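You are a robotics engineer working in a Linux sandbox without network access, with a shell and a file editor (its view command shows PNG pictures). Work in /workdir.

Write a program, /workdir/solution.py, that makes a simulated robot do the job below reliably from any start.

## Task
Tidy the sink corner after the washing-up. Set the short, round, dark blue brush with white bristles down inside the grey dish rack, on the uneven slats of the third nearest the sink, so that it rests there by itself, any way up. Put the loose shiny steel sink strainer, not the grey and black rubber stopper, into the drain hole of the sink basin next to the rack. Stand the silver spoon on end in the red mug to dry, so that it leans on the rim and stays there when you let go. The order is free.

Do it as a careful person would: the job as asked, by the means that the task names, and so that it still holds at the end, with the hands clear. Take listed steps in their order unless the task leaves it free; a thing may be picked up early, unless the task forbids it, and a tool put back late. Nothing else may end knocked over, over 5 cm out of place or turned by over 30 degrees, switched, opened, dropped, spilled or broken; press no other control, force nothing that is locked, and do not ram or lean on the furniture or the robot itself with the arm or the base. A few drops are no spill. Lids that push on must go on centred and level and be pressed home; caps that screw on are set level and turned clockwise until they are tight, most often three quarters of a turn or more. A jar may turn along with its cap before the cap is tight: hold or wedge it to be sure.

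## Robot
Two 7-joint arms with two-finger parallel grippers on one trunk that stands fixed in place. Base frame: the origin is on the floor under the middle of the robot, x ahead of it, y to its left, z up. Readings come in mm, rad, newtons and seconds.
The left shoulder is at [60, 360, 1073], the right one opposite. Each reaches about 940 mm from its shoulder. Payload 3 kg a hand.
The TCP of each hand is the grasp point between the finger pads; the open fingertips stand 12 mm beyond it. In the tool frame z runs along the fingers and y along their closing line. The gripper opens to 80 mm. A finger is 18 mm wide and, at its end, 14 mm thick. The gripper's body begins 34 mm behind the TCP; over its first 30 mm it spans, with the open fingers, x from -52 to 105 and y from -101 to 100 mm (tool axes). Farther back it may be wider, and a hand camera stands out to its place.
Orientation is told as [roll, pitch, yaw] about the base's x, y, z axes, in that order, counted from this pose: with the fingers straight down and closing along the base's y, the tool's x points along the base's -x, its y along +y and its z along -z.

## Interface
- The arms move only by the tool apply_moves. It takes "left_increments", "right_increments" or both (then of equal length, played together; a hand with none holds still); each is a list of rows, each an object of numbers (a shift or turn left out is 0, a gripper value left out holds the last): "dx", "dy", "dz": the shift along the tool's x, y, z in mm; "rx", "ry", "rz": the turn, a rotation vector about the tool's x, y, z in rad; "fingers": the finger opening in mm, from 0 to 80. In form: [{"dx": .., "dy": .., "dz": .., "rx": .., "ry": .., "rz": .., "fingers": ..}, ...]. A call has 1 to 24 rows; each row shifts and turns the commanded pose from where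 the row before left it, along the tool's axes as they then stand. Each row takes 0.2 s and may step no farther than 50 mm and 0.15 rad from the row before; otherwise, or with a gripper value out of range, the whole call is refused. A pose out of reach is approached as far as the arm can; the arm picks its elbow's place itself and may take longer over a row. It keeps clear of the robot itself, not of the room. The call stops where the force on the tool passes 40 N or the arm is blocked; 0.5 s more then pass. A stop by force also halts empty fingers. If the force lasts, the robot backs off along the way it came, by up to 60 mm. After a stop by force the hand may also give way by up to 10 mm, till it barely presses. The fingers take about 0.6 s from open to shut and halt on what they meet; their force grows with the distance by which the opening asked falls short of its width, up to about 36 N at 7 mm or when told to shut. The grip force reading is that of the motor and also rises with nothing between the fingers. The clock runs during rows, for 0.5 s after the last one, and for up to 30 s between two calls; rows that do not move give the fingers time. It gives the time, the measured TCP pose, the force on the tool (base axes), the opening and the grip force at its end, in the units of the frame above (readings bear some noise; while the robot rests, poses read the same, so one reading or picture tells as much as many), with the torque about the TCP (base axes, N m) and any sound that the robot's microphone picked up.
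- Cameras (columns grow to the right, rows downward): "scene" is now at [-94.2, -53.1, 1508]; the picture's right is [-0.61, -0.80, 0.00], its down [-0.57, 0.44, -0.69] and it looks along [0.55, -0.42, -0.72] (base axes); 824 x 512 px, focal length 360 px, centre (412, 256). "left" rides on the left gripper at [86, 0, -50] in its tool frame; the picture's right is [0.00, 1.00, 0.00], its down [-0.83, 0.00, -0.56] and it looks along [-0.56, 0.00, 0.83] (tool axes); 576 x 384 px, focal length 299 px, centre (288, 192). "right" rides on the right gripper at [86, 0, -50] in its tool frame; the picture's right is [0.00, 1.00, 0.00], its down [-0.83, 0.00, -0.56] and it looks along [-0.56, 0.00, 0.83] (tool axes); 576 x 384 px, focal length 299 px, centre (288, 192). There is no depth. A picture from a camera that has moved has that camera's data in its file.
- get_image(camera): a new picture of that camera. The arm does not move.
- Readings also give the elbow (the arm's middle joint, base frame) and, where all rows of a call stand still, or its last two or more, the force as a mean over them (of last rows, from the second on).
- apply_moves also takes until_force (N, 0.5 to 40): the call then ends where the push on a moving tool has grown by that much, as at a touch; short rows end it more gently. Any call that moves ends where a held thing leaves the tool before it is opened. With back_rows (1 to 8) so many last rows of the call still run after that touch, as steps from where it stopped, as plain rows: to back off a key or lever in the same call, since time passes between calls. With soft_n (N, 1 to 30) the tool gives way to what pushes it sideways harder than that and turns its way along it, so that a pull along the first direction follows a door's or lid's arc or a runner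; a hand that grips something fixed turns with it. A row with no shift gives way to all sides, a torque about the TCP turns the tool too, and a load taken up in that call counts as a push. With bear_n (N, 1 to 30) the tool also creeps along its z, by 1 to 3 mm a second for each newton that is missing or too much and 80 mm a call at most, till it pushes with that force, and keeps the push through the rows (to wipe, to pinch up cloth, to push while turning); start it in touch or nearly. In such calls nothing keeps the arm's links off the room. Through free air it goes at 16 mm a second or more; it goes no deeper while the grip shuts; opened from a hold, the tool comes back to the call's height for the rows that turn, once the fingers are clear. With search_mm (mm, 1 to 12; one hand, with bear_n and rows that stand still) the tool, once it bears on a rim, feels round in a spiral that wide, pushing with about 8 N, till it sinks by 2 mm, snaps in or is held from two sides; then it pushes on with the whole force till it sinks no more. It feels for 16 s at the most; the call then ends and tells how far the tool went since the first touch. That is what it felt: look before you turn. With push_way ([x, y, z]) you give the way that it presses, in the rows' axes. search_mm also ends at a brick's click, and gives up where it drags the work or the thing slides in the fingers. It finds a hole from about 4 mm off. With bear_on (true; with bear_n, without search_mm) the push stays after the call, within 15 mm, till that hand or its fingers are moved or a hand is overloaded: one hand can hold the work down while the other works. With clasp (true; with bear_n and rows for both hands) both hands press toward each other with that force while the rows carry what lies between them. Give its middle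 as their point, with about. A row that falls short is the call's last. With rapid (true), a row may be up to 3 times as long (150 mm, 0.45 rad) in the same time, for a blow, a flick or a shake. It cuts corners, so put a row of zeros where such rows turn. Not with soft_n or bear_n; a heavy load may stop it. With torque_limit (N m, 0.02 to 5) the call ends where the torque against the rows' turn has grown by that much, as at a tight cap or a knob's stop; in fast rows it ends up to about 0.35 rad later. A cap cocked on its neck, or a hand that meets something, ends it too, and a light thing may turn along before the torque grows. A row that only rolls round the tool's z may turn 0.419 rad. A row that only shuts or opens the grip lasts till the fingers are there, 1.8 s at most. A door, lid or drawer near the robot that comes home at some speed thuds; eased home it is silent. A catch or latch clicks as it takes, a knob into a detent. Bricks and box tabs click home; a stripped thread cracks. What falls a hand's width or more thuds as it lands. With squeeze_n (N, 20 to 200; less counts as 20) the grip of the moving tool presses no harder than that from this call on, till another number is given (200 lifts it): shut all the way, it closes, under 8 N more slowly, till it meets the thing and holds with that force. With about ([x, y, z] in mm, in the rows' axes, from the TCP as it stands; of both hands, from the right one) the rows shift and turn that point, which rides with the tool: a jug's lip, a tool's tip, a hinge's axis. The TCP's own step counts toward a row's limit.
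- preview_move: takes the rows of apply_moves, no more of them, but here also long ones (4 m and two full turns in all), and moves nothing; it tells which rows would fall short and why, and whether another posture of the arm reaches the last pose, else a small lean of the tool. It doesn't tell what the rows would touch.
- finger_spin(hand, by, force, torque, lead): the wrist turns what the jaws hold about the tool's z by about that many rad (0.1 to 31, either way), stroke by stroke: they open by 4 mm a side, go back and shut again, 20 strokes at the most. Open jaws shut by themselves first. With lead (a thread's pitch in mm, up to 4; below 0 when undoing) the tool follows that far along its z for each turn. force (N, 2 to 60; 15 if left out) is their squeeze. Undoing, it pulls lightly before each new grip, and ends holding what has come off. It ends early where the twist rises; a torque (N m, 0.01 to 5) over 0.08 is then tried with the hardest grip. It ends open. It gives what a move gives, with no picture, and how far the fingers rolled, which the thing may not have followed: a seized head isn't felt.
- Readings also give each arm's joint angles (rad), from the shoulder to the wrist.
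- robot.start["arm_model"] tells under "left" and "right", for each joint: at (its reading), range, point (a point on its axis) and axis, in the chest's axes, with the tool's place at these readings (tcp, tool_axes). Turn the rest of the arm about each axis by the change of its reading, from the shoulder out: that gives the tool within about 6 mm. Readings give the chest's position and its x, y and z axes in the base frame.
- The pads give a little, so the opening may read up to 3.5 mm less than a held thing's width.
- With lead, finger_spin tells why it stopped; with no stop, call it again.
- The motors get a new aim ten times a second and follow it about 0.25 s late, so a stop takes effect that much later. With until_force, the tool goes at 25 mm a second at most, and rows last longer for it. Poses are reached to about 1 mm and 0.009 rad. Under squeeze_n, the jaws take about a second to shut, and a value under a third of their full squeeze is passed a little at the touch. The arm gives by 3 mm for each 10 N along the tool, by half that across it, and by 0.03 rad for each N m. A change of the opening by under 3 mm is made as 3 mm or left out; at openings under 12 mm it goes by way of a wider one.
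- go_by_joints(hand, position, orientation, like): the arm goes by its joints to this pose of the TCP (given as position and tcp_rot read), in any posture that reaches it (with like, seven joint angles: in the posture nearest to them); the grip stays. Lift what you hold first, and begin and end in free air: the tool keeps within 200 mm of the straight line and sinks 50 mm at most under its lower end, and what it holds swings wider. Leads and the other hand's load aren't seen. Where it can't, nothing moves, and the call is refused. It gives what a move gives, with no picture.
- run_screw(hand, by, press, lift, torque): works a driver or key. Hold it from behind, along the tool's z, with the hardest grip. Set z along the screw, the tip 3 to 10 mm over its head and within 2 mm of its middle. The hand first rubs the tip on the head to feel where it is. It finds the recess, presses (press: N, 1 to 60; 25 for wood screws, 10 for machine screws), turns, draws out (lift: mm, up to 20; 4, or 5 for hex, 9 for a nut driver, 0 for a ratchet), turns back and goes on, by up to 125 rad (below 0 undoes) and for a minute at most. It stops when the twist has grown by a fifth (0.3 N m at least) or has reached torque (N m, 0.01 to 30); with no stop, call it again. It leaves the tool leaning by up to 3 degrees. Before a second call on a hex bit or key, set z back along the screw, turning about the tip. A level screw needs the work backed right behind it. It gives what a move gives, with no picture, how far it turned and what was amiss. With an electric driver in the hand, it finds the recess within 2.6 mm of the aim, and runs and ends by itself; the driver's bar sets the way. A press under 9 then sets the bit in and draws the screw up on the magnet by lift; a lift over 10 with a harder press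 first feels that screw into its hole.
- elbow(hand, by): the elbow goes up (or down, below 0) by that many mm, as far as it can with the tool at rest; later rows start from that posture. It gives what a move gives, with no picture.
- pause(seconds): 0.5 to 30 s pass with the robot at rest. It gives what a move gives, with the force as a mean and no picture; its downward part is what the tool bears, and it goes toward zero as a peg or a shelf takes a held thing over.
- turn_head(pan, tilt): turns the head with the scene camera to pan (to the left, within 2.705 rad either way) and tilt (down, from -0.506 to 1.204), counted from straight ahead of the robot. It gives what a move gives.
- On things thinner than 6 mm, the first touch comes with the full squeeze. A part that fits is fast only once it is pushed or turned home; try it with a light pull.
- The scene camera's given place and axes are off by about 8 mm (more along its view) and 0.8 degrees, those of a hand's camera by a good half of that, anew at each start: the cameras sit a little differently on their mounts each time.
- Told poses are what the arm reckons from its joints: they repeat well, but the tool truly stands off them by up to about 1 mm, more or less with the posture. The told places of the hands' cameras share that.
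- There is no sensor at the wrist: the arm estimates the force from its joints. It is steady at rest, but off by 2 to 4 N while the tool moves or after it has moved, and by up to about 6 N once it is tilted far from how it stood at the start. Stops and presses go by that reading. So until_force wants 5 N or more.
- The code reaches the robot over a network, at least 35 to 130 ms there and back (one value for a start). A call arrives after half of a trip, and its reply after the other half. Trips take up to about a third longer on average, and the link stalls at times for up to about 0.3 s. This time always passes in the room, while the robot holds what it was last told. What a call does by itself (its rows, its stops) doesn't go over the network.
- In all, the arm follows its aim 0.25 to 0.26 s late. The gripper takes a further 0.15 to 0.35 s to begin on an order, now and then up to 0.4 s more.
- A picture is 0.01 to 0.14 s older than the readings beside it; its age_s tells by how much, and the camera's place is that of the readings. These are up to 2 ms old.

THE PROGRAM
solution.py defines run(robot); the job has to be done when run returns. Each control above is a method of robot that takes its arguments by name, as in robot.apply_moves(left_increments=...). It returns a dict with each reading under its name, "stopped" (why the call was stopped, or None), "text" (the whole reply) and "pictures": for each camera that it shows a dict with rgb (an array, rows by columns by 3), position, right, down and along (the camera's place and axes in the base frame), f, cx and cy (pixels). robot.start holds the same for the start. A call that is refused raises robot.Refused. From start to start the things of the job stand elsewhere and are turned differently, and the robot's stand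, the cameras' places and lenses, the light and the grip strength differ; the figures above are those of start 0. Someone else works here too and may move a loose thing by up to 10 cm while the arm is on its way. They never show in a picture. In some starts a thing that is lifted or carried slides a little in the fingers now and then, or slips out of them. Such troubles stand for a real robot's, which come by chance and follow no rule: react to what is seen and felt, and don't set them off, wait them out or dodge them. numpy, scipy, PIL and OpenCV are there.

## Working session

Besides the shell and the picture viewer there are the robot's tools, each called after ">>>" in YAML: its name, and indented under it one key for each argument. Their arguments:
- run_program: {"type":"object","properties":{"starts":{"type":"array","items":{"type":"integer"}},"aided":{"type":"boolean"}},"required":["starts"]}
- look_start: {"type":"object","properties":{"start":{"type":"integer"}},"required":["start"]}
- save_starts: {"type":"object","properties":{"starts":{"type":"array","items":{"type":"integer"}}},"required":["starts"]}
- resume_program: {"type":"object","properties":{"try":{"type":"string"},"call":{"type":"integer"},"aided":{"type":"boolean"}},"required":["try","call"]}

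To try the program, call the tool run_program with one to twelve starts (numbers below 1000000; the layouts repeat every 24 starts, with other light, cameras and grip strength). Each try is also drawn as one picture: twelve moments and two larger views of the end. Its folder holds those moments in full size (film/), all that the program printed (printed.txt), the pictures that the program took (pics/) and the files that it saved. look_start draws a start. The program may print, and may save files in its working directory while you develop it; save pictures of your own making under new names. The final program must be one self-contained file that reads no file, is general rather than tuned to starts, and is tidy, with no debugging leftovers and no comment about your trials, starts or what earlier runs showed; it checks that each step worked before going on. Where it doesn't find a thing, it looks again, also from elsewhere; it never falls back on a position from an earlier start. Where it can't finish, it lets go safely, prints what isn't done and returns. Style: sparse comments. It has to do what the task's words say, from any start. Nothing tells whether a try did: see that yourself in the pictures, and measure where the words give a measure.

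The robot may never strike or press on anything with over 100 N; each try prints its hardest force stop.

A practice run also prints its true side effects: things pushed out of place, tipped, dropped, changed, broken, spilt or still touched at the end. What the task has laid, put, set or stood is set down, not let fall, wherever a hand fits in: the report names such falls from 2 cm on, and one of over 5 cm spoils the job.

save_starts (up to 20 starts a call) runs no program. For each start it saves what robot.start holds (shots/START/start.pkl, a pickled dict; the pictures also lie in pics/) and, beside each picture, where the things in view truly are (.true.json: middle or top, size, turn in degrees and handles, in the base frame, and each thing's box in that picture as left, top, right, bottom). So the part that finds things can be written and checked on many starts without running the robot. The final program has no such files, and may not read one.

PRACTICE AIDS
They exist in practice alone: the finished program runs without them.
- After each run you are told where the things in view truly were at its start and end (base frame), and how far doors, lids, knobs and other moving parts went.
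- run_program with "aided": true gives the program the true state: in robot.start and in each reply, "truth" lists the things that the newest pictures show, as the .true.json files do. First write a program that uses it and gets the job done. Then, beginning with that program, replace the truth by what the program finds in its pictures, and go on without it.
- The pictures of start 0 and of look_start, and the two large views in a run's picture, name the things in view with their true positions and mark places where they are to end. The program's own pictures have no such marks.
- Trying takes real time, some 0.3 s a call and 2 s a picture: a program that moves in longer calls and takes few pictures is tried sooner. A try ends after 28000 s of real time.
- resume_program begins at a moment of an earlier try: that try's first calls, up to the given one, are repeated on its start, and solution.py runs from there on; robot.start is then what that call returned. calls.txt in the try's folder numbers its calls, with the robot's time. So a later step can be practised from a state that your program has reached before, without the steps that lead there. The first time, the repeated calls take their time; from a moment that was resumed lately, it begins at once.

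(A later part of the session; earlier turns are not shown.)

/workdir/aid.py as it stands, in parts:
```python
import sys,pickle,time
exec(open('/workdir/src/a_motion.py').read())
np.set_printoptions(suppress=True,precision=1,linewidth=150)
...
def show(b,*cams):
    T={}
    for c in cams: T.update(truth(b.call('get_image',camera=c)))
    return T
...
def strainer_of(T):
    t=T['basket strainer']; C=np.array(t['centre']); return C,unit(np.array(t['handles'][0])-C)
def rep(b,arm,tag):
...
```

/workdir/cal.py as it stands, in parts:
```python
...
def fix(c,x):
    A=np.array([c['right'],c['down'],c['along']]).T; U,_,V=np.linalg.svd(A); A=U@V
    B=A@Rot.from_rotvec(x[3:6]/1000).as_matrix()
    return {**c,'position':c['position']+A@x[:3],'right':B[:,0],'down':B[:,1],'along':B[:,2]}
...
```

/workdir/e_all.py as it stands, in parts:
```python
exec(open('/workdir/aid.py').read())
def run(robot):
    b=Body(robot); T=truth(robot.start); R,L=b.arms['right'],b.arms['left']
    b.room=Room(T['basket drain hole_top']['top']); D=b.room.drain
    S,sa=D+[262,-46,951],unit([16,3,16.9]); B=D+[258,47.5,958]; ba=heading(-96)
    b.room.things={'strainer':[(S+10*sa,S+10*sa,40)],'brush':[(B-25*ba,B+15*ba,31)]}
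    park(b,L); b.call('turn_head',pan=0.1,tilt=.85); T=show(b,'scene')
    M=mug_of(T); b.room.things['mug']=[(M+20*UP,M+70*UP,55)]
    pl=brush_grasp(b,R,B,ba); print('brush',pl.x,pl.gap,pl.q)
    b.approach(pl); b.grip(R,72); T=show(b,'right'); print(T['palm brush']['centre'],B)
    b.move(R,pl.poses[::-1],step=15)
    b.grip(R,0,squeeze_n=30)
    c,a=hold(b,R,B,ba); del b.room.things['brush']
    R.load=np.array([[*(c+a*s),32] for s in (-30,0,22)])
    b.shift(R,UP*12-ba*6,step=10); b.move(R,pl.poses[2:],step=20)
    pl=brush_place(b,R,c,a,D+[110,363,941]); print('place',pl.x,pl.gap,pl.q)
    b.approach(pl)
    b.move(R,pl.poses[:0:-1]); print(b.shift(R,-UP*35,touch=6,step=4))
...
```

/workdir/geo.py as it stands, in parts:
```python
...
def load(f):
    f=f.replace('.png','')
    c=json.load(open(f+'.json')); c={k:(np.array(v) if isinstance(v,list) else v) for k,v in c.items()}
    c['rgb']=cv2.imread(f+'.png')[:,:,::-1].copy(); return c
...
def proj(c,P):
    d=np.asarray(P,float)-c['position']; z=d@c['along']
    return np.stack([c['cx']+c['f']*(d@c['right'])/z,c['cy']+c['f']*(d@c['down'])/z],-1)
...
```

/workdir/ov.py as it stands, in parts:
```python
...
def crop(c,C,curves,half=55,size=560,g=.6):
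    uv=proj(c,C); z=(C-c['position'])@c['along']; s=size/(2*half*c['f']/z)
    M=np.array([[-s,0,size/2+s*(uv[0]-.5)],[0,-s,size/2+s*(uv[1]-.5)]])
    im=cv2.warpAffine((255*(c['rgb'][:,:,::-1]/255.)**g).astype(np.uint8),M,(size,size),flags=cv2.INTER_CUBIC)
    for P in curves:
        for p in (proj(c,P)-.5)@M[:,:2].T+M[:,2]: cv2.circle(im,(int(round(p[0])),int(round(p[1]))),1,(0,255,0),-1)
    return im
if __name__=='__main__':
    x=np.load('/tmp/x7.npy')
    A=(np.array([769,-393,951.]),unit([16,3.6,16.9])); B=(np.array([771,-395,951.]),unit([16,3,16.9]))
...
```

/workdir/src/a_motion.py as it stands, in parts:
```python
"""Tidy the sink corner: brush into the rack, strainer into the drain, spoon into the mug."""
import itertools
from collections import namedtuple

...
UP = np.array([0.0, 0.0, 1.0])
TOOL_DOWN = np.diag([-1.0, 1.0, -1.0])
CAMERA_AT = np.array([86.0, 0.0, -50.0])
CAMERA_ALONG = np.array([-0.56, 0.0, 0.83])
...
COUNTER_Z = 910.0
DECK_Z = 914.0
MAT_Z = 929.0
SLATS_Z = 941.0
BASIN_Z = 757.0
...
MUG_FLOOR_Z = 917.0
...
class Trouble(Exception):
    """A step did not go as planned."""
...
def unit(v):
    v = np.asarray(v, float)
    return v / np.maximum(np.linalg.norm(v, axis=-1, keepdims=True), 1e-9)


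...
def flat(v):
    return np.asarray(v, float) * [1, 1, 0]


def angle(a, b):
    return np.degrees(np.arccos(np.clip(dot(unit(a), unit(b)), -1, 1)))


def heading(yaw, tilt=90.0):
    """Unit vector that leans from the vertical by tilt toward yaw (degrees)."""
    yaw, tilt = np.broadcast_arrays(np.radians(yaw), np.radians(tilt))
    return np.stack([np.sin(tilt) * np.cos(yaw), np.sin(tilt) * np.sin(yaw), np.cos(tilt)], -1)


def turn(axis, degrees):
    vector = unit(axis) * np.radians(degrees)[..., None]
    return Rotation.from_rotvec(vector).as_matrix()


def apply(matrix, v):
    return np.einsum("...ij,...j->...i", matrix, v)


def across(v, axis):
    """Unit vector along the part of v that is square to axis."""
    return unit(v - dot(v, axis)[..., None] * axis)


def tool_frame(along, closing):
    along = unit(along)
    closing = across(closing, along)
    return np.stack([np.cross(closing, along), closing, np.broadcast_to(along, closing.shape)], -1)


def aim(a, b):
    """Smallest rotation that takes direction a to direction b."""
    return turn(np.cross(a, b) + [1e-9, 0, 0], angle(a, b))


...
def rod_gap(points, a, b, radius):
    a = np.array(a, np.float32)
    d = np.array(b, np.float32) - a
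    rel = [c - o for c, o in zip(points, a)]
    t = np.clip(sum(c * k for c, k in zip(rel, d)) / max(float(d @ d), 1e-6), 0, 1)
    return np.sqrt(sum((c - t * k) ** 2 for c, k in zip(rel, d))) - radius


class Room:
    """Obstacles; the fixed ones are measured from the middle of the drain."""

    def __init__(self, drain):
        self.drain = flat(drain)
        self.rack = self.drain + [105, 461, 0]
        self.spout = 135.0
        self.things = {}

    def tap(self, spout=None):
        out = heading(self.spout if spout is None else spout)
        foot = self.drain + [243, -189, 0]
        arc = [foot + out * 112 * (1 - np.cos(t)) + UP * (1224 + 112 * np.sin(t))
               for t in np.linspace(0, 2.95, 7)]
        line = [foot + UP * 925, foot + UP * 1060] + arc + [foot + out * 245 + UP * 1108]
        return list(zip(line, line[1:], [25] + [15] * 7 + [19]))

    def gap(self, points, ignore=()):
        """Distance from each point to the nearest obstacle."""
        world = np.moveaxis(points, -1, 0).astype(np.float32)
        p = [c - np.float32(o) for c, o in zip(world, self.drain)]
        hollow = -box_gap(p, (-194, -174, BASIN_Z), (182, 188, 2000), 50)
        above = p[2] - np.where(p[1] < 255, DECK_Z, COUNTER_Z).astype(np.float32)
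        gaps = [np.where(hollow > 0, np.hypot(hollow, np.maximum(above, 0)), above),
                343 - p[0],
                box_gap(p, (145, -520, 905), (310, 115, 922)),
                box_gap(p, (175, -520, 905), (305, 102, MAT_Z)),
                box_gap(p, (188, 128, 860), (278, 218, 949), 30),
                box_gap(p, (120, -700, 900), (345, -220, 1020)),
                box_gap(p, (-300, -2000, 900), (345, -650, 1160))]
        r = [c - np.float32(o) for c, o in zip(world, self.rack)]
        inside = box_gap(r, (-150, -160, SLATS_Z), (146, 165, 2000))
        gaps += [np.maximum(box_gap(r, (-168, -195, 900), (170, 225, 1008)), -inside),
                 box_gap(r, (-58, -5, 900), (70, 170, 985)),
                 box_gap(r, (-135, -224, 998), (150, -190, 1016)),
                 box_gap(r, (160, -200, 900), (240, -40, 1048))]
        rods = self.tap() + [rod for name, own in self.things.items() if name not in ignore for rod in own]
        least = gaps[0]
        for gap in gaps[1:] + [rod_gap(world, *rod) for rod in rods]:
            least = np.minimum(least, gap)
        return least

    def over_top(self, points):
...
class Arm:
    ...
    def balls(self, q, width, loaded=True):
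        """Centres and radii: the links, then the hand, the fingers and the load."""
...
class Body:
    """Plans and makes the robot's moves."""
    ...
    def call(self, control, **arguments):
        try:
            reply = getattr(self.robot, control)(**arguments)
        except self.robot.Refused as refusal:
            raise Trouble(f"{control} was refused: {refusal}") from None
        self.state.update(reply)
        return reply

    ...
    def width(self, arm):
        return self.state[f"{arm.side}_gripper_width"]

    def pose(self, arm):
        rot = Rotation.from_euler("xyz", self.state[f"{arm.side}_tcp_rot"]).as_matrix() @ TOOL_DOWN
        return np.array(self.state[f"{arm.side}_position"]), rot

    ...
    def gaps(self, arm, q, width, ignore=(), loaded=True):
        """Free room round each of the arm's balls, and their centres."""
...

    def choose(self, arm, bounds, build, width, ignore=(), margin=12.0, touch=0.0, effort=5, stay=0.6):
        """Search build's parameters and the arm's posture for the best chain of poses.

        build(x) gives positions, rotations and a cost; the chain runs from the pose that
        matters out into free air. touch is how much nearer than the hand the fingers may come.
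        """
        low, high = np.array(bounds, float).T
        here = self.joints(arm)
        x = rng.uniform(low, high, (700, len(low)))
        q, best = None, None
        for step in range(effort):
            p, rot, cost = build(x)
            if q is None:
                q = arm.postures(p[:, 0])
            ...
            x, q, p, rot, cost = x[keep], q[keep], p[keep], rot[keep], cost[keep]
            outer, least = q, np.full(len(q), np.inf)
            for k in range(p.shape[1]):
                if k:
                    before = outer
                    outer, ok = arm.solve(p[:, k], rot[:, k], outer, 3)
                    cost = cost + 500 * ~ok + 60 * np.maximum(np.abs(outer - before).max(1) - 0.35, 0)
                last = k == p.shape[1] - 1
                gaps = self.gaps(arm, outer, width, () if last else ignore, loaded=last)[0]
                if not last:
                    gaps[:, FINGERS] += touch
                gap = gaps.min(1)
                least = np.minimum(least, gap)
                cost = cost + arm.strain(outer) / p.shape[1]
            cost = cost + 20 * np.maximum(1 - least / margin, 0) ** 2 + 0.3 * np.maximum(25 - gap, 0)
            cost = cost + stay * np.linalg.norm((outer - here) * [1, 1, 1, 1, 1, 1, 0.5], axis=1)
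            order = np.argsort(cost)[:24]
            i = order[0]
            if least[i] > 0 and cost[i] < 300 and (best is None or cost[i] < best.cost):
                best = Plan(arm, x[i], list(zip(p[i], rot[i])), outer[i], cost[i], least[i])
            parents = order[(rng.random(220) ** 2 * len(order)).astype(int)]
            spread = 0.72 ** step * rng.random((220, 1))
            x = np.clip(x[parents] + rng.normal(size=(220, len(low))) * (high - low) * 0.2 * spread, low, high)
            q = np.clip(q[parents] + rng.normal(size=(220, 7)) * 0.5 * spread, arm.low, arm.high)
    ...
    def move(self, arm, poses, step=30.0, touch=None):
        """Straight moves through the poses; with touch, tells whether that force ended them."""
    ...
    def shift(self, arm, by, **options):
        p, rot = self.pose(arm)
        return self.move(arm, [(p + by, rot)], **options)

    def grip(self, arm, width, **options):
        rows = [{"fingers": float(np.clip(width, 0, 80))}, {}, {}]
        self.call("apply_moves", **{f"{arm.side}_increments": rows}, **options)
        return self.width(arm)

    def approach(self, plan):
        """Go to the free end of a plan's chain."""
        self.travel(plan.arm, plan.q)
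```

View /tmp/a.png

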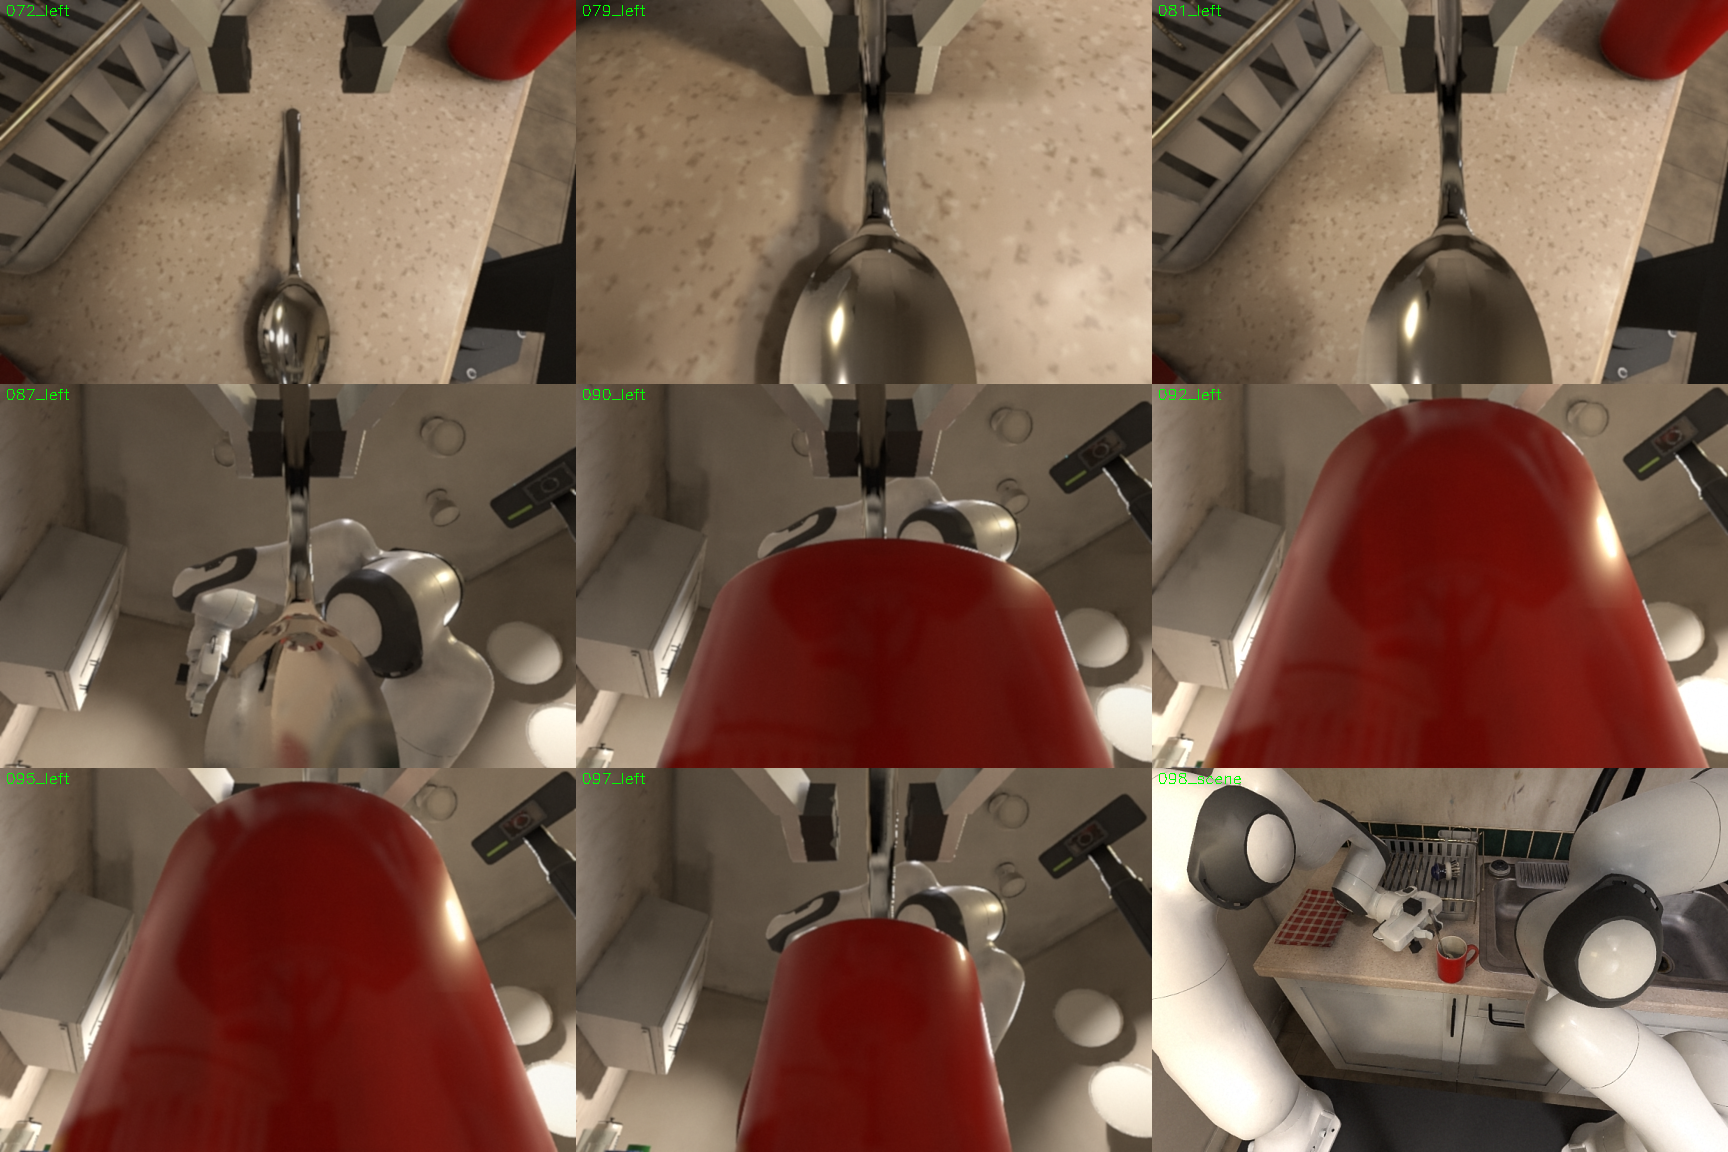

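```bash
cd /workdir && ls runs/008_start7/pics | head -8; cat runs/008_start7/pics/046_right.json; python3 - <<'EOF'
import pickle
for s in range(24):
    d=pickle.load(open(f'shots/{s}/start.pkl','rb')); print(s,[int(v) for v in d['left_position']],d['left_tcp_rot'],[int(v) for v in d['right_position']],d['right_tcp_rot'],d['head pan, tilt'], [round(d['pictures'][c]['f']) for c in ('scene','left','right')])
EOF
python3 - <<'EOF'
import sys; sys.path.insert(0,'/workdir')
from ov import *
x=np.load('/tmp/x7.npy')
def prof(c,C,a,half=55,s=.15):
    v=unit(np.cross(a,C-c['position']))
    g=np.arange(-half,half,s); H,V=np.meshgrid(-g,g,indexing='ij')
    uv=proj(c,C+H[...,None]*a+V[...,None]*v).astype(np.float32)-.5
    im=cv2.remap((255*(c['rgb'][:,:,::-1]/255.)**.6).astype(np.uint8),uv[...,0],uv[...,1],cv2.INTER_CUBIC)
    for k in range(-50,51,10):
        i=int((half-k)/s); cv2.line(im,(0,i),(im.shape[1],i),(0,160,0),1); cv2.putText(im,str(k),(2,i),0,.4,(0,255,0)); cv2.line(im,(i,0),(i,im.shape[1]),(0,160,0),1)
    print(np.degrees(np.arcsin(unit(c['position']-C)@a)),np.linalg.norm(c['position']-C))
    return im
a=unit([16,3,16.9])
ims=[prof(fix(load('runs/008_start7/pics/038_right'),x),np.array([771,-395,951.]),a),prof(fix(load('runs/005_start7/pics/016_right'),x),np.array([767,-301.5,958.]),unit([-.1,-1,0]))]
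cv2.imwrite('/tmp/a.png',np.hstack(ims))
EOF
```

```text
000_left.json
000_left.png
000_right.json
000_right.png
000_scene.json
000_scene.png
010_right.json
010_right.png
{"position": [679.2, -316.3, 1058.2], "right": [0.0922, 0.9617, -0.2579], "down": [0.7758, 0.093, 0.6242], "along": [0.6243, -0.2576, -0.7375], "f": 298.7, "cx": 288.0, "cy": 192.0, "age_s": 0.025}0 [485, -17, 1260] [0.0, 0.0, -0.002] [364, -462, 1205] [0.0, 0.002, 0.0] [-0.649, 0.805] [360, 299, 299]
1 [483, -36, 1219] [0.002, 0.002, 0.0] [347, -409, 1231] [0.0, 0.0, 0.0] [-0.127, 0.785] [328, 299, 299]
2 [561, 187, 1232] [0.0, 0.0, 0.0] [453, -172, 1206] [-0.002, -0.005, 0.002] [-0.03, 0.696] [333, 299, 299]
3 [484, -21, 1181] [0.0, 0.0, -0.002] [363, -529, 1240] [0.0, 0.0, 0.002] [-0.229, 0.794] [402, 299, 299]
4 [580, 122, 1214] [0.0, 0.0, 0.0] [505, -281, 1180] [0.0, 0.0, 0.0] [0.108, 0.728] [396, 299, 299]
5 [640, 156, 1146] [0.0, 0.0, 0.0] [554, -361, 1226] [0.0, 0.0, 0.0] [-0.096, 0.62] [330, 299, 299]
6 [590, -2, 1218] [0.0, 0.0, 0.0] [416, -501, 1213] [0.0, 0.0, -0.002] [0.07, 0.885] [330, 299, 299]
7 [477, 88, 1248] [0.0, 0.0, -0.001] [554, -339, 1247] [0.0, 0.0, 0.0] [0.023, 0.843] [361, 299, 299]
8 [477, -87, 1181] [0.0, 0.001, 0.0] [314, -444, 1202] [0.0, 0.0, 0.0] [-0.639, 0.78] [354, 299, 299]
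9 [666, 66, 1185] [0.0, 0.0, 0.0] [411, -398, 1184] [0.0, 0.0, 0.0] [-0.22, 0.826] [336, 299, 299]
10 [475, -96, 1231] [0.0, 0.0, 0.0] [358, -480, 1154] [0.0, 0.0, 0.0] [-0.503, 0.846] [399, 299, 299]
11 [514, 23, 1208] [0.0, 0.002, 0.0] [469, -503, 1199] [0.0, 0.002, 0.0] [-0.234, 0.85] [360, 299, 299]
12 [565, -24, 1257] [0.0, 0.0, 0.0] [455, -477, 1230] [0.0, 0.0, 0.0] [-0.333, 0.85] [344, 299, 299]
13 [485, -4, 1226] [0.0, 0.0, 0.0] [354, -485, 1259] [0.002, 0.002, 0.0] [-0.253, 0.817] [398, 299, 299]
14 [333, 33, 1134] [0.002, 0.0, -0.002] [523, -440, 1226] [0.002, 0.0, 0.0] [0.222, 0.625] [312, 299, 299]
15 [481, -63, 1191] [0.0, -0.002, 0.0] [384, -511, 1195] [0.0, 0.0, -0.002] [-0.37, 0.864] [416, 299, 299]
16 [558, 72, 1218] [0.0, 0.0, 0.0] [431, -371, 1239] [0.0, 0.0, 0.0] [0.141, 0.787] [350, 299, 299]
17 [473, 105, 1234] [0.0, 0.0, 0.0] [490, -432, 1162] [0.0, 0.0, 0.0] [-0.07, 0.628] [393, 299, 299]
18 [506, 88, 1163] [0.0, 0.0, 0.0] [495, -423, 1222] [0.0, 0.0, 0.0] [-0.222, 0.827] [369, 299, 299]
19 [476, -95, 1196] [0.002, -0.002, -0.002] [427, -489, 1226] [0.0, 0.0, 0.0] [-0.497, 0.754] [385, 299, 299]
20 [617, 124, 1246] [0.0, 0.0, 0.0] [397, -278, 1163] [-0.002, -0.002, 0.0] [0.145, 0.906] [317, 299, 299]
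21 [333, 40, 1169] [-0.002, -0.002, 0.0] [506, -437, 1216] [0.0, 0.0, 0.0] [-0.255, 0.876] [320, 299, 299]
22 [565, -11, 1219] [0.0, 0.0, -0.002] [398, -569, 1181] [0.0, 0.0, 0.0] [-0.222, 0.709] [390, 299, 299]
23 [490, 218, 1128] [0.0, 0.0, 0.0] [591, -215, 1231] [0.0, 0.0, 0.0] [0.18, 0.717] [408, 299, 299]
7.559231928027136 156.95906360200502
-2.3161591674235997 416.0386861453509
```

View /tmp/a.png

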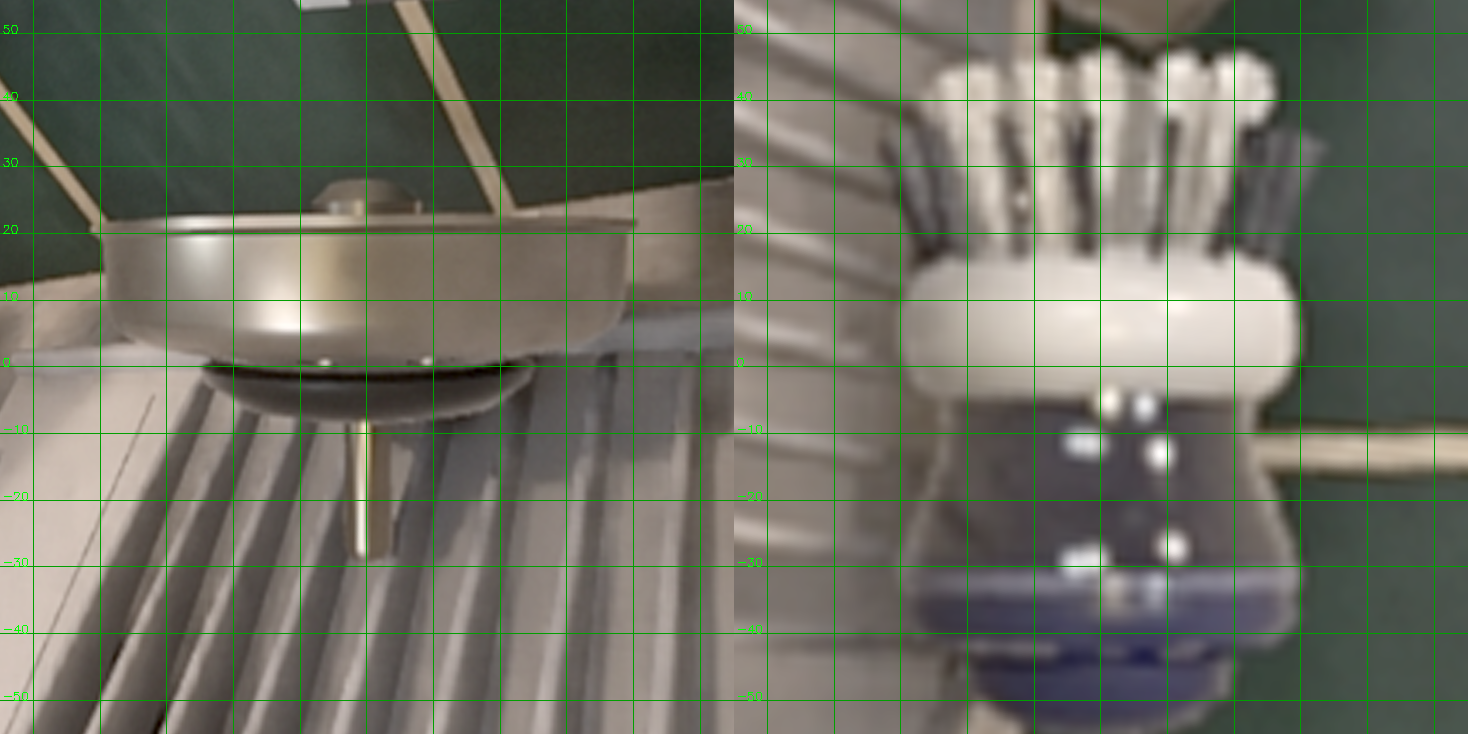

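```bash
cd /workdir && python3 - <<'EOF'
s=open('src/a_motion.py').read()
s=s.replace('''class Room:
    """Obstacles;''','''def drum_gap(points, middle, axis, radius, half_length):
    rel = [c - np.float32(o) for c, o in zip(points, middle)]
    along = np.abs(sum(c * np.float32(k) for c, k in zip(rel, axis)))
    side = np.sqrt(np.maximum(sum(c * c for c in rel) - along ** 2, 0)) - radius
    end = along - half_length
    return np.hypot(np.maximum(side, 0), np.maximum(end, 0)) + np.minimum(np.maximum(side, end), 0)


class Room:
    """Obstacles;''')
s=s.replace('''        rods = self.tap() + [rod for name, own in self.things.items() if name not in ignore for rod in own]
        least = gaps[0]
        for gap in gaps[1:] + [rod_gap(world, *rod) for rod in rods]:
            least = np.minimum(least, gap)
        return least
''','''        gaps += [rod_gap(world, *rod) for rod in self.tap()]
        gaps += [drum_gap(world, *drum) for name, drums in self.things.items() if name not in ignore
                 for drum in drums]
        return functools.reduce(np.minimum, gaps)

    def support(self, points):
        """Height of the surface that a thing rests on at each point."""
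        x, y = np.moveaxis(points - self.drain, -1, 0)[:2]
        u, v = np.moveaxis(points - self.rack, -1, 0)[:2]
        return np.select([(x > 145) & (x < 310) & (y > -520) & (y < 115),
                          (x > -200) & (x < 190) & (np.abs(y) < 190),
                          (np.abs(u) < 160) & (np.abs(v) < 180),
                          (x > -242) & (x < 290) & (y < 250)],
                         [MAT_Z, BASIN_Z, SLATS_Z, DECK_Z], COUNTER_Z)
''')
s=s.replace("import itertools\n","import functools\nimport itertools\n")
s=s.replace("def choose(self, arm, bounds, build, width, ignore=(), margin=12.0, touch=0.0, effort=5, stay=0.6):",
"def choose(self, arm, bounds, build, width, ignore=(), margin=12.0, touch=0.0, effort=5, stay=0.6,\n               sights=()):")
s=s.replace('''        matters out into free air. touch is how much nearer than the hand the fingers may come.
''','''        matters out into free air. touch is how much nearer than the hand the fingers may come;
        sights are lines of sight that the arm should stay out of.
''')
s=s.replace('''                gaps = self.gaps(arm, outer, width, () if last else ignore, loaded=last)[0]
''','''                gaps, centres = self.gaps(arm, outer, width, () if last else ignore, loaded=last)
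''')
s=s.replace('''            cost = cost + stay * np''','''            for sight in sights:
                cost = cost + 0.1 * np.maximum(-rod_gap(np.moveaxis(centres, -1, 0), *sight, 110).min(1), 0)
            cost = cost + stay * np''')
open('src/a_motion.py','w').write(s)
EOF
cat > src/c_job.py <<'EOF'


# ---------------------------------------------------------------- grasps and set-downs

def chain(p, rot, first, second, lengths):
    """Poses that back away from p, by two lengths along first and two more along second."""
    a, b, c, d = lengths
    steps = [0 * first, a * first, b * first, b * first + c * second, b * first + (c + d) * second]
    return np.stack([p + step for step in steps], 1), np.repeat(rot[:, None], 5, 1)


ESCAPE = [(-1, 1), (-1, 1), (-0.5, 1)]


def brush_grasp(body, arm, brush):
    """Across the waist, from whatever side is free."""
    axis = brush.rot[:, 2]
    top = across(UP + [1e-3, 0, 0], axis)

    def build(x):
        roll, lean, flip, skew, short, lift = x.T[:6]
        back = apply(turn(axis, roll), top)
        closing = np.cross(axis, back)
        along = -apply(turn(closing, lean), back)
        rot = turn(back, skew) @ tool_frame(along, closing * np.sign(flip)[:, None])
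        p = brush.at - 10 * axis + back * short[:, None]
        first = across(-rot[:, :, 2] + UP * lift[:, None], rot[:, :, 1])
        slant = angle(along, -UP) if abs(axis[2]) > 0.7 else lean
        cost = (slant / 18) ** 2 + (skew / 6) ** 2 + (short / 3) ** 2
        return *chain(p, rot, first, unit(first + x[:, 6:]), (15, 45, 25, 25)), cost

    span, lean = (180, 75) if abs(axis[2]) > 0.7 else (55, 50)
    bounds = [(-span, span), (-lean, lean), (-1, 1), (-12, 12), (0, 6), (0, 1), *ESCAPE]
    return body.choose(arm, bounds, build, BRUSH.opening, ignore=[BRUSH], touch=9, effort=10)


def brush_set_down(body, arm, held):
    """On its side in the middle of the third of the rack nearest the sink."""
    level = aim(held.rot[:, 2], [0, -1, 0])

    def build(x):
        yaw, roll, dx, dy = x.T
        rot = turn(UP, yaw) @ turn([0, 1, 0], roll) @ level
        middle = body.room.rack + np.stack([dx, dy - 98, 0 * dx + SLATS_Z + 29.5], 1)
        cost = (np.sin(np.radians(yaw)) / 0.35) ** 2 + (dx / 60) ** 2 + (dy / 10) ** 2
        cost += (angle(rot[:, :, 2], -UP) / 20) ** 2
        return *chain(middle - apply(rot, held.at), rot, UP, UP, (20, 50, 30, 30)), cost

    bounds = [(-180, 180), (-180, 180), (-80, 60), (-15, 15)]
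    return body.choose(arm, bounds, build, BRUSH.opening, touch=5, effort=9)


def strainer_grasp(body, arm, strainer, easy):
    """By the knob, leaning off the strainer's axis by as little over easy as the room allows."""
    axis = strainer.rot[:, 2]

    def build(x):
        off, about, flip, lift = x.T[:4]
        closing = apply(turn(axis, about), strainer.rot[:, 0])
        back = apply(turn(closing, off), axis)
        rot = tool_frame(-back, closing * np.sign(flip)[:, None])
        short = 2 + 0.15 * np.maximum(off - 55, 0)
        aside = 2 * np.sin(np.radians(off))
        p = strainer.at + 23.5 * axis + back * short[:, None] + np.cross(back, closing) * aside[:, None]
        first = unit(back + axis * lift[:, None])
        cost = (np.maximum(off - easy, 0) / 5) ** 2 + off / 20
        return *chain(p, rot, first, unit(first + x[:, 4:]), (10, 32, 28, 28)), cost

    bounds = [(0, 76), (-180, 180), (-1, 1), (0, 0.6), *ESCAPE]
    return body.choose(arm, bounds, build, STRAINER.opening, ignore=[STRAINER], touch=9, effort=14, margin=10)


def strainer_set_down(body, arm, held, seat):
    """Upright and down to its seat, or else leaning in the drain so that it can be taken anew."""
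    level = aim(held.rot[:, 2], UP)
    hinge = unit(np.cross(-level[:, 2], UP) + [1e-9, 0, 0])
    off = angle(-level[:, 2], UP)

    def build(x):
        yaw, tilt = x.T[:2]
        rot = turn(UP, yaw) @ turn(hinge, tilt) @ level
        p = body.room.drain + UP * (SEATED_Z if seat else LEANING_Z) - apply(rot, held.at)
        cost = np.zeros(len(x)) if seat else ((tilt - 20) / 6) ** 2
        return *chain(p, rot, UP, unit(UP + x[:, 2:] @ np.eye(2, 3)), (20, 50, 35, 35)), cost

    bounds = [(-180, 180), (0, 0 if seat else off), (-0.6, 0.6), (-0.6, 0.6)]
    return body.choose(arm, bounds, build, STRAINER.opening, touch=30, effort=9, margin=8)


def spoon_grasp(body, arm, spoon, flip):
    """By the edges of the handle, the fingers pointing toward the bowl."""
    ahead = unit(flat(spoon.rot[:, 0]))
    floor = body.room.support(spoon.at)

    def build(x):
        place, tilt, roll = x.T
        side = apply(turn(ahead, roll), np.cross(UP, ahead))
        along = apply(turn(side, -tilt), np.cross(side, ahead))
        rot = tool_frame(along, side * flip)
        low = np.abs(rot[:, 2]) @ [9, SPOON.opening / 2 + 10, 12]
        p = flat(spoon.at + ahead * place[:, None] - 8 * along) + UP * (floor + low + 1)[:, None]
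        cost = ((place + 32) / 6) ** 2 + ((tilt - 32) / 9) ** 2 + (roll / 4) ** 2
        return *chain(p, rot, UP, UP, (15, 50, 30, 30)), cost

    bounds = [(-42, -18), (0, 42), (-15, 15)]
    return body.choose(arm, bounds, build, SPOON.opening, ignore=[SPOON], touch=9, effort=7, margin=8)


def spoon_set_down(body, arm, held, mug):
    """Bowl down at one side of the mug's floor, the handle just short of the rim across from it."""
    def build(x):
        yaw, spin, lean = x.T
        out, up = heading(yaw), heading(yaw, lean)
        face = apply(turn(up, spin), across(-out, up))
        rot = np.stack([-up, np.cross(up, face), face], -1) @ held.rot.T
        tip = flat(mug.at) - 14 * out + UP * (MUG_FLOOR_Z + 1)
        p = tip - apply(rot, held.at + held.rot @ SPOON_TIP)
        cost = ((lean - 22) / 5) ** 2 + (np.sin(np.radians(spin)) / 0.6) ** 2 + (spin / 130) ** 2
        return *chain(p, rot, up, UP, (20, 60, 35, 35)), cost

    return body.choose(arm, [(-180, 180), (-180, 180), (10, 22)], build, SPOON.opening, effort=8)
EOF
cat > src/things_aid.py <<'EOF'
Pose = namedtuple("Pose", "at rot")
SEATED_Z=735.; LEANING_Z=755.; SPOON_TIP=np.array([94.5,0,3])
class Thing:
    def __init__(s,name,drums,balls,opening,widths): s.name,s.drums,s.balls,s.opening,s.widths=name,drums,np.array(balls,float),opening,widths
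    def solids(s,p): return [(p.at+p.rot@m,p.rot@a,r,h) for m,a,r,h in s.drums]
BRUSH=Thing('palm brush',[((0,0,-5),UP,31,50)],[(0,0,s,32) for s in (-28,0,22)],74,(50,64))
STRAINER=Thing('basket strainer',[((0,0,8),UP,40,15),((0,0,0),UP,8,28)],[(0,0,8,41),(0,0,-22,8)],28,(10,19))
SPOON=Thing('spoon',[((0,0,0),(1,0,0),10,95),((64,0,0),UP,30,8)],[(s,0,0,r) for s,r in ((-88,10),(-60,8),(0,10),(30,12),(55,21),(75,21))],24,(4,14))
MUG=Thing('mug',[((0,0,0),UP,40,48),((56,0,5),(0,1,0),30,8)],[],0,None)
EOF
cat > aid2.py <<'EOF'
import sys,pickle,time
for f in ('a_motion','things_aid','c_job'): exec(open(f'/workdir/src/{f}.py').read())
np.set_printoptions(suppress=True,precision=1,linewidth=150)
class Job:
    def __init__(s,robot):
        s.body=b=Body(robot); s.T={}; s.log=[]; s.poses={}; s.up(robot.start); s.R,s.L=b.arms['right'],b.arms['left']
        b.room=Room(s.T['basket drain hole_top']['top']); s.D=b.room.drain
    def up(s,r):
        T={t['name']+('' if 'centre' in t else '_top'):t for t in r['truth']}; s.T.update(T); return T
    def shot(s,cam,tag):
        r=s.body.call('get_image',camera=cam); T=s.up(r)
        s.log.append(dict(tag=tag,cam=cam,pic=r['pictures'][cam],truth=T,known=dict(s.T),state={k:v for k,v in s.body.state.items() if k.startswith(('left_','right_'))}))
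    def true(s,th):
        t=s.T[th.name]; C=np.array(t['centre'])
        if th is BRUSH:
            a=heading(t['yaw']-90) if 60<t['tilt']<120 else UP*(-1 if t['tilt']<60 else 1)
            bt=s.T.get('brush soap button')
            if bt and 40<np.linalg.norm(C-bt['centre'])<55: a=unit(C-bt['centre'])
            elif 60<t['tilt']<120 and a[1]>0: a=heading(t['yaw']+90)
            return Pose(C,aim(UP,a))
        if th is STRAINER: return Pose(C,aim(UP,unit(np.array(t['handles'][0])-C)))
        if th is MUG: return Pose(C-18.5*heading(t['yaw']),turn(UP,t['yaw']))
        return Pose(C,turn(UP,t['yaw'])@turn([1,0,0],180. if t['tilt']>150 else 0.))
    def note(s,th):
        s.poses[th]=p=s.true(th); s.body.room.things[th]=th.solids(p); return p
    def park(s,arm):
        b=s.body; sg=1 if arm.side=='left' else -1
        def build(x):
            p=x[:,:3]*[1,sg,1]; rot=turn(UP,x[:,3])@TOOL_DOWN
            return p[:,None],rot[:,None],((x[:,:3]-[280,600,1200])**2).sum(1)/100**2+(x[:,3]/60)**2
        head=np.array([-94,-53,1508.])
        b.approach(b.choose(arm,[(150,420),(450,800),(1120,1320),(-90,90)],build,80,margin=50,effort=5,sights=[(head,s.D+v) for v in ([0,-100,760],[260,-60,940],[-170,650,910])]))
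    def view(s,arm,target,distance,way,tag,seen=()):
        b=s.body
        def build(x):
            yaw,tilt,roll,far=x.T; back=heading(yaw,tilt)
            rot=turn(back,roll)@aim(CAMERA_ALONG,-back); eye=target+back*far[:,None]
            line=target+back[:,None]*(far[:,None]*np.linspace(.3,1,6))[...,None]
            cost=(angle(back,way)/22)**2+((far-distance)/25)**2+(np.maximum(25-b.room.gap(line).min(1),0)/6)**2
            for o in seen: cost+=(np.maximum(40-angle(back,o),0)/7)**2
            return (eye-rot@CAMERA_AT)[:,None],rot[:,None],cost
        pl=b.choose(arm,[(-180,180),(0,65),(-180,180),(distance*.8,distance*1.5)],build,80,margin=30,stay=1.2)
        if not pl: print('no view',tag); return UP
        b.approach(pl); s.shot(arm.side,tag); return heading(*pl.x[:2])
    def views(s,arm,target,distance,n,tag,way=UP):
        seen=[]
        for i in range(n): seen.append(s.view(arm,target,distance,way,tag,seen))
    def locate(s,th,arm):
        s.body.grip(arm,80)
        for k in range(3):
            p=s.note(th); s.views(arm,p.at,190 if th is not SPOON else 240,2,'find '+th.name,unit(UP+(p.rot[:,2] if th is STRAINER else 0)))
            q=s.note(th)
            if np.linalg.norm(p.at-q.at)<20: return q
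            print('MOVED in locate',th.name,p.at-s.D,q.at-s.D,s.body.state['t'])
    def check(s,th,arm,tag):
        s.shot(arm.side,tag+' '+th.name); p=s.true(th)
        if np.linalg.norm(p.at-s.poses[th].at)>3:
            print('MOVED',tag,th.name,s.poses[th].at-s.D,p.at-s.D,s.T[th.name]['yaw'],s.T[th.name]['tilt'],s.body.state['t']); raise Trouble('moved')
    def held(s,th,arm,tag,old=None):
        s.shot(arm.side,tag+' '+th.name); p,R=s.body.pose(arm); t=s.true(th); h=Pose(R.T@(t.at-p),R.T@t.rot)
        if th is SPOON and old: h=Pose(h.at,old.rot)
        if old and (np.linalg.norm(h.at-old.at)>2.5 or angle(h.rot[:,2],old.rot[:,2])>5): print('SLID',tag,th.name,old.at,h.at,angle(h.rot[:,2],old.rot[:,2]).round(),s.body.width(arm),s.body.state['t'])
        if not th.widths[0]<s.body.width(arm)<th.widths[1]: raise Trouble(f'lost {s.body.width(arm)}')
        arm.load=np.c_[h.at+th.balls[:,:3]@h.rot.T,th.balls[:,3]]; return h
    def pick(s,th,pl):
        b=s.body; arm=pl.arm; print('pick',th.name,arm.side,pl.x[:4],round(pl.gap,1),round(pl.cost,1))
        b.grip(arm,th.opening); b.approach(pl); s.check(th,arm,'outer')
        try:
            b.move(arm,pl.poses[3:1:-1],step=15); s.check(th,arm,'near')
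            goal=pl.poses[0] if th is not SPOON else (pl.poses[0][0]-5*UP,pl.poses[0][1])
            hit=b.move(arm,[pl.poses[1],goal],step=4,touch=6)
            if hit: print('touch',b.pose(arm)[0]-pl.poses[0][0])
            if th is SPOON: b.shift(arm,UP*1)
            b.grip(arm,0,squeeze_n=40); h=s.held(th,arm,'grip'); del b.room.things[th]
            b.shift(arm,UP*12,step=10); b.move(arm,pl.poses[2:],step=15)
        except Trouble:
            b.grip(arm,th.opening); arm.load=np.zeros((0,4)); b.move(arm,pl.poses[2:],step=15); raise
        return s.held(th,arm,'lifted',h)
    def put(s,th,arm,h,planner):
        b=s.body
        for k in range(3):
            pl=planner(h); print('put',th.name,pl.x[:4],round(pl.gap,1),round(pl.cost,1)); b.approach(pl); m=s.poses[MUG].at
            if th is SPOON: s.shot('scene','over mug'); s.note(MUG)
            h2=s.held(th,arm,'over',h); same=np.linalg.norm(h2.at-h.at)<2.5 and np.linalg.norm(m-s.poses[MUG].at)<3; h=h2
            if same: break
            print('again',m-s.D,s.poses[MUG].at-s.D)
        b.move(arm,pl.poses[3:1:-1],step=15); s.held(th,arm,'low',h)
        p,rot=pl.poses[0]; hit=b.move(arm,[pl.poses[1],(p+8*unit(p-pl.poses[1][0]),rot)],step=4,touch=6); print('down',hit,b.pose(arm)[0]-p)
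        b.grip(arm,th.opening); arm.load=np.zeros((0,4)); s.shot(arm.side,'let go '+th.name); s.note(th)
        if th is SPOON: p,rot=b.pose(arm); b.shift(arm,-rot[:,2]*30); b.shift(arm,UP*30)
        else: b.move(arm,pl.poses[1:])
        s.shot(arm.side,'left '+th.name); t=s.T[th.name]; print('result',np.array(t['centre'])-s.D,t['tilt']); s.note(th)
    def brush(s):
        p=s.locate(BRUSH,s.R)
        if np.abs(p.at-s.D-[110,363,970]).max()<70: return True
        h=s.pick(BRUSH,brush_grasp(s.body,s.R,p)); s.put(BRUSH,s.R,h,lambda h:brush_set_down(s.body,s.R,h))
    def strainer(s):
        p=s.locate(STRAINER,s.R)
        if p.at[2]<740: return True
        h=s.pick(STRAINER,strainer_grasp(s.body,s.R,p,45 if p.at[2]>800 else 10))
        s.put(STRAINER,s.R,h,lambda h:strainer_set_down(s.body,s.R,h,angle(h.rot[:,2],-UP)<25))
    def spoon(s):
        b=s.body; p=s.note(SPOON)
        if p.at[2]>980: s.views(s.L,p.at,240,2,'done spoon'); return True
        s.park(s.R); p=s.locate(SPOON,s.L); s.note(MUG); s.views(s.L,s.poses[MUG].at,220,2,'find mug'); m=s.note(MUG); p=s.note(SPOON); s.park(s.L)
        opts=[]
        for arm in (s.L,s.R):
            for flip in (1,-1):
                g=spoon_grasp(b,arm,p,flip)
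                if not g: continue
                at,R=g.poses[0]; d=spoon_set_down(b,arm,Pose(R.T@(p.at-at),R.T@p.rot),m)
                if d: opts.append((g.cost+d.cost,g))
        print([(round(c),g.arm.side) for c,g in opts]); g=min(opts,key=lambda o:o[0])[1]
        h=s.pick(SPOON,g); s.put(SPOON,g.arm,h,lambda h:spoon_set_down(b,g.arm,h,s.poses[MUG]))
        if g.arm is s.R: s.park(s.R)
def run(robot):
    j=Job(robot); b=j.body
    try:
        for th in (BRUSH,STRAINER,SPOON,MUG):
            if th.name in j.T: j.note(th)
        j.park(j.L); j.park(j.R)
        for v in ([0,0,850],[-100,400,910]):
            w=j.D+v-[-94,-53,1508]; b.call('turn_head',pan=float(np.arctan2(w[1],w[0])),tilt=float(np.arctan2(-w[2],np.hypot(*w[:2])))); j.shot('scene','survey')
        for th in (SPOON,MUG):
            if th.name in j.T: j.note(th)
        j.views(j.R,j.D+[-160,460,910],300,3,'counter')
        j.views(j.R,j.D+[0,0,750],230,2,'drain')
        j.views(j.R,j.D+[220,0,930],340,2,'back')
        for th in (BRUSH,STRAINER,SPOON,MUG): j.note(th)
        for step in (j.brush,j.strainer,j.spoon):
            for k in range(5):
                try:
                    if step(): break
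                except Trouble as e:
                    print('TROUBLE',step.__name__,str(e)[:150],b.state['t'])
                    for arm in (j.R,j.L):
                        if len(arm.load): arm.load=np.zeros((0,4)); j.shot(arm.side,'lost'); j.shot('scene','lost'); print({k:(np.array(j.T[k]['centre'])-j.D,j.T[k]['tilt']) for k in ('palm brush','basket strainer','spoon')})
        j.park(j.L); j.shot('scene','end')
    finally:
        pickle.dump(dict(log=j.log,D=j.D),open('log.pkl','wb'))
EOF
echo "exec(open('/workdir/aid2.py').read())" > solution.py
```

```text
(no output)
```

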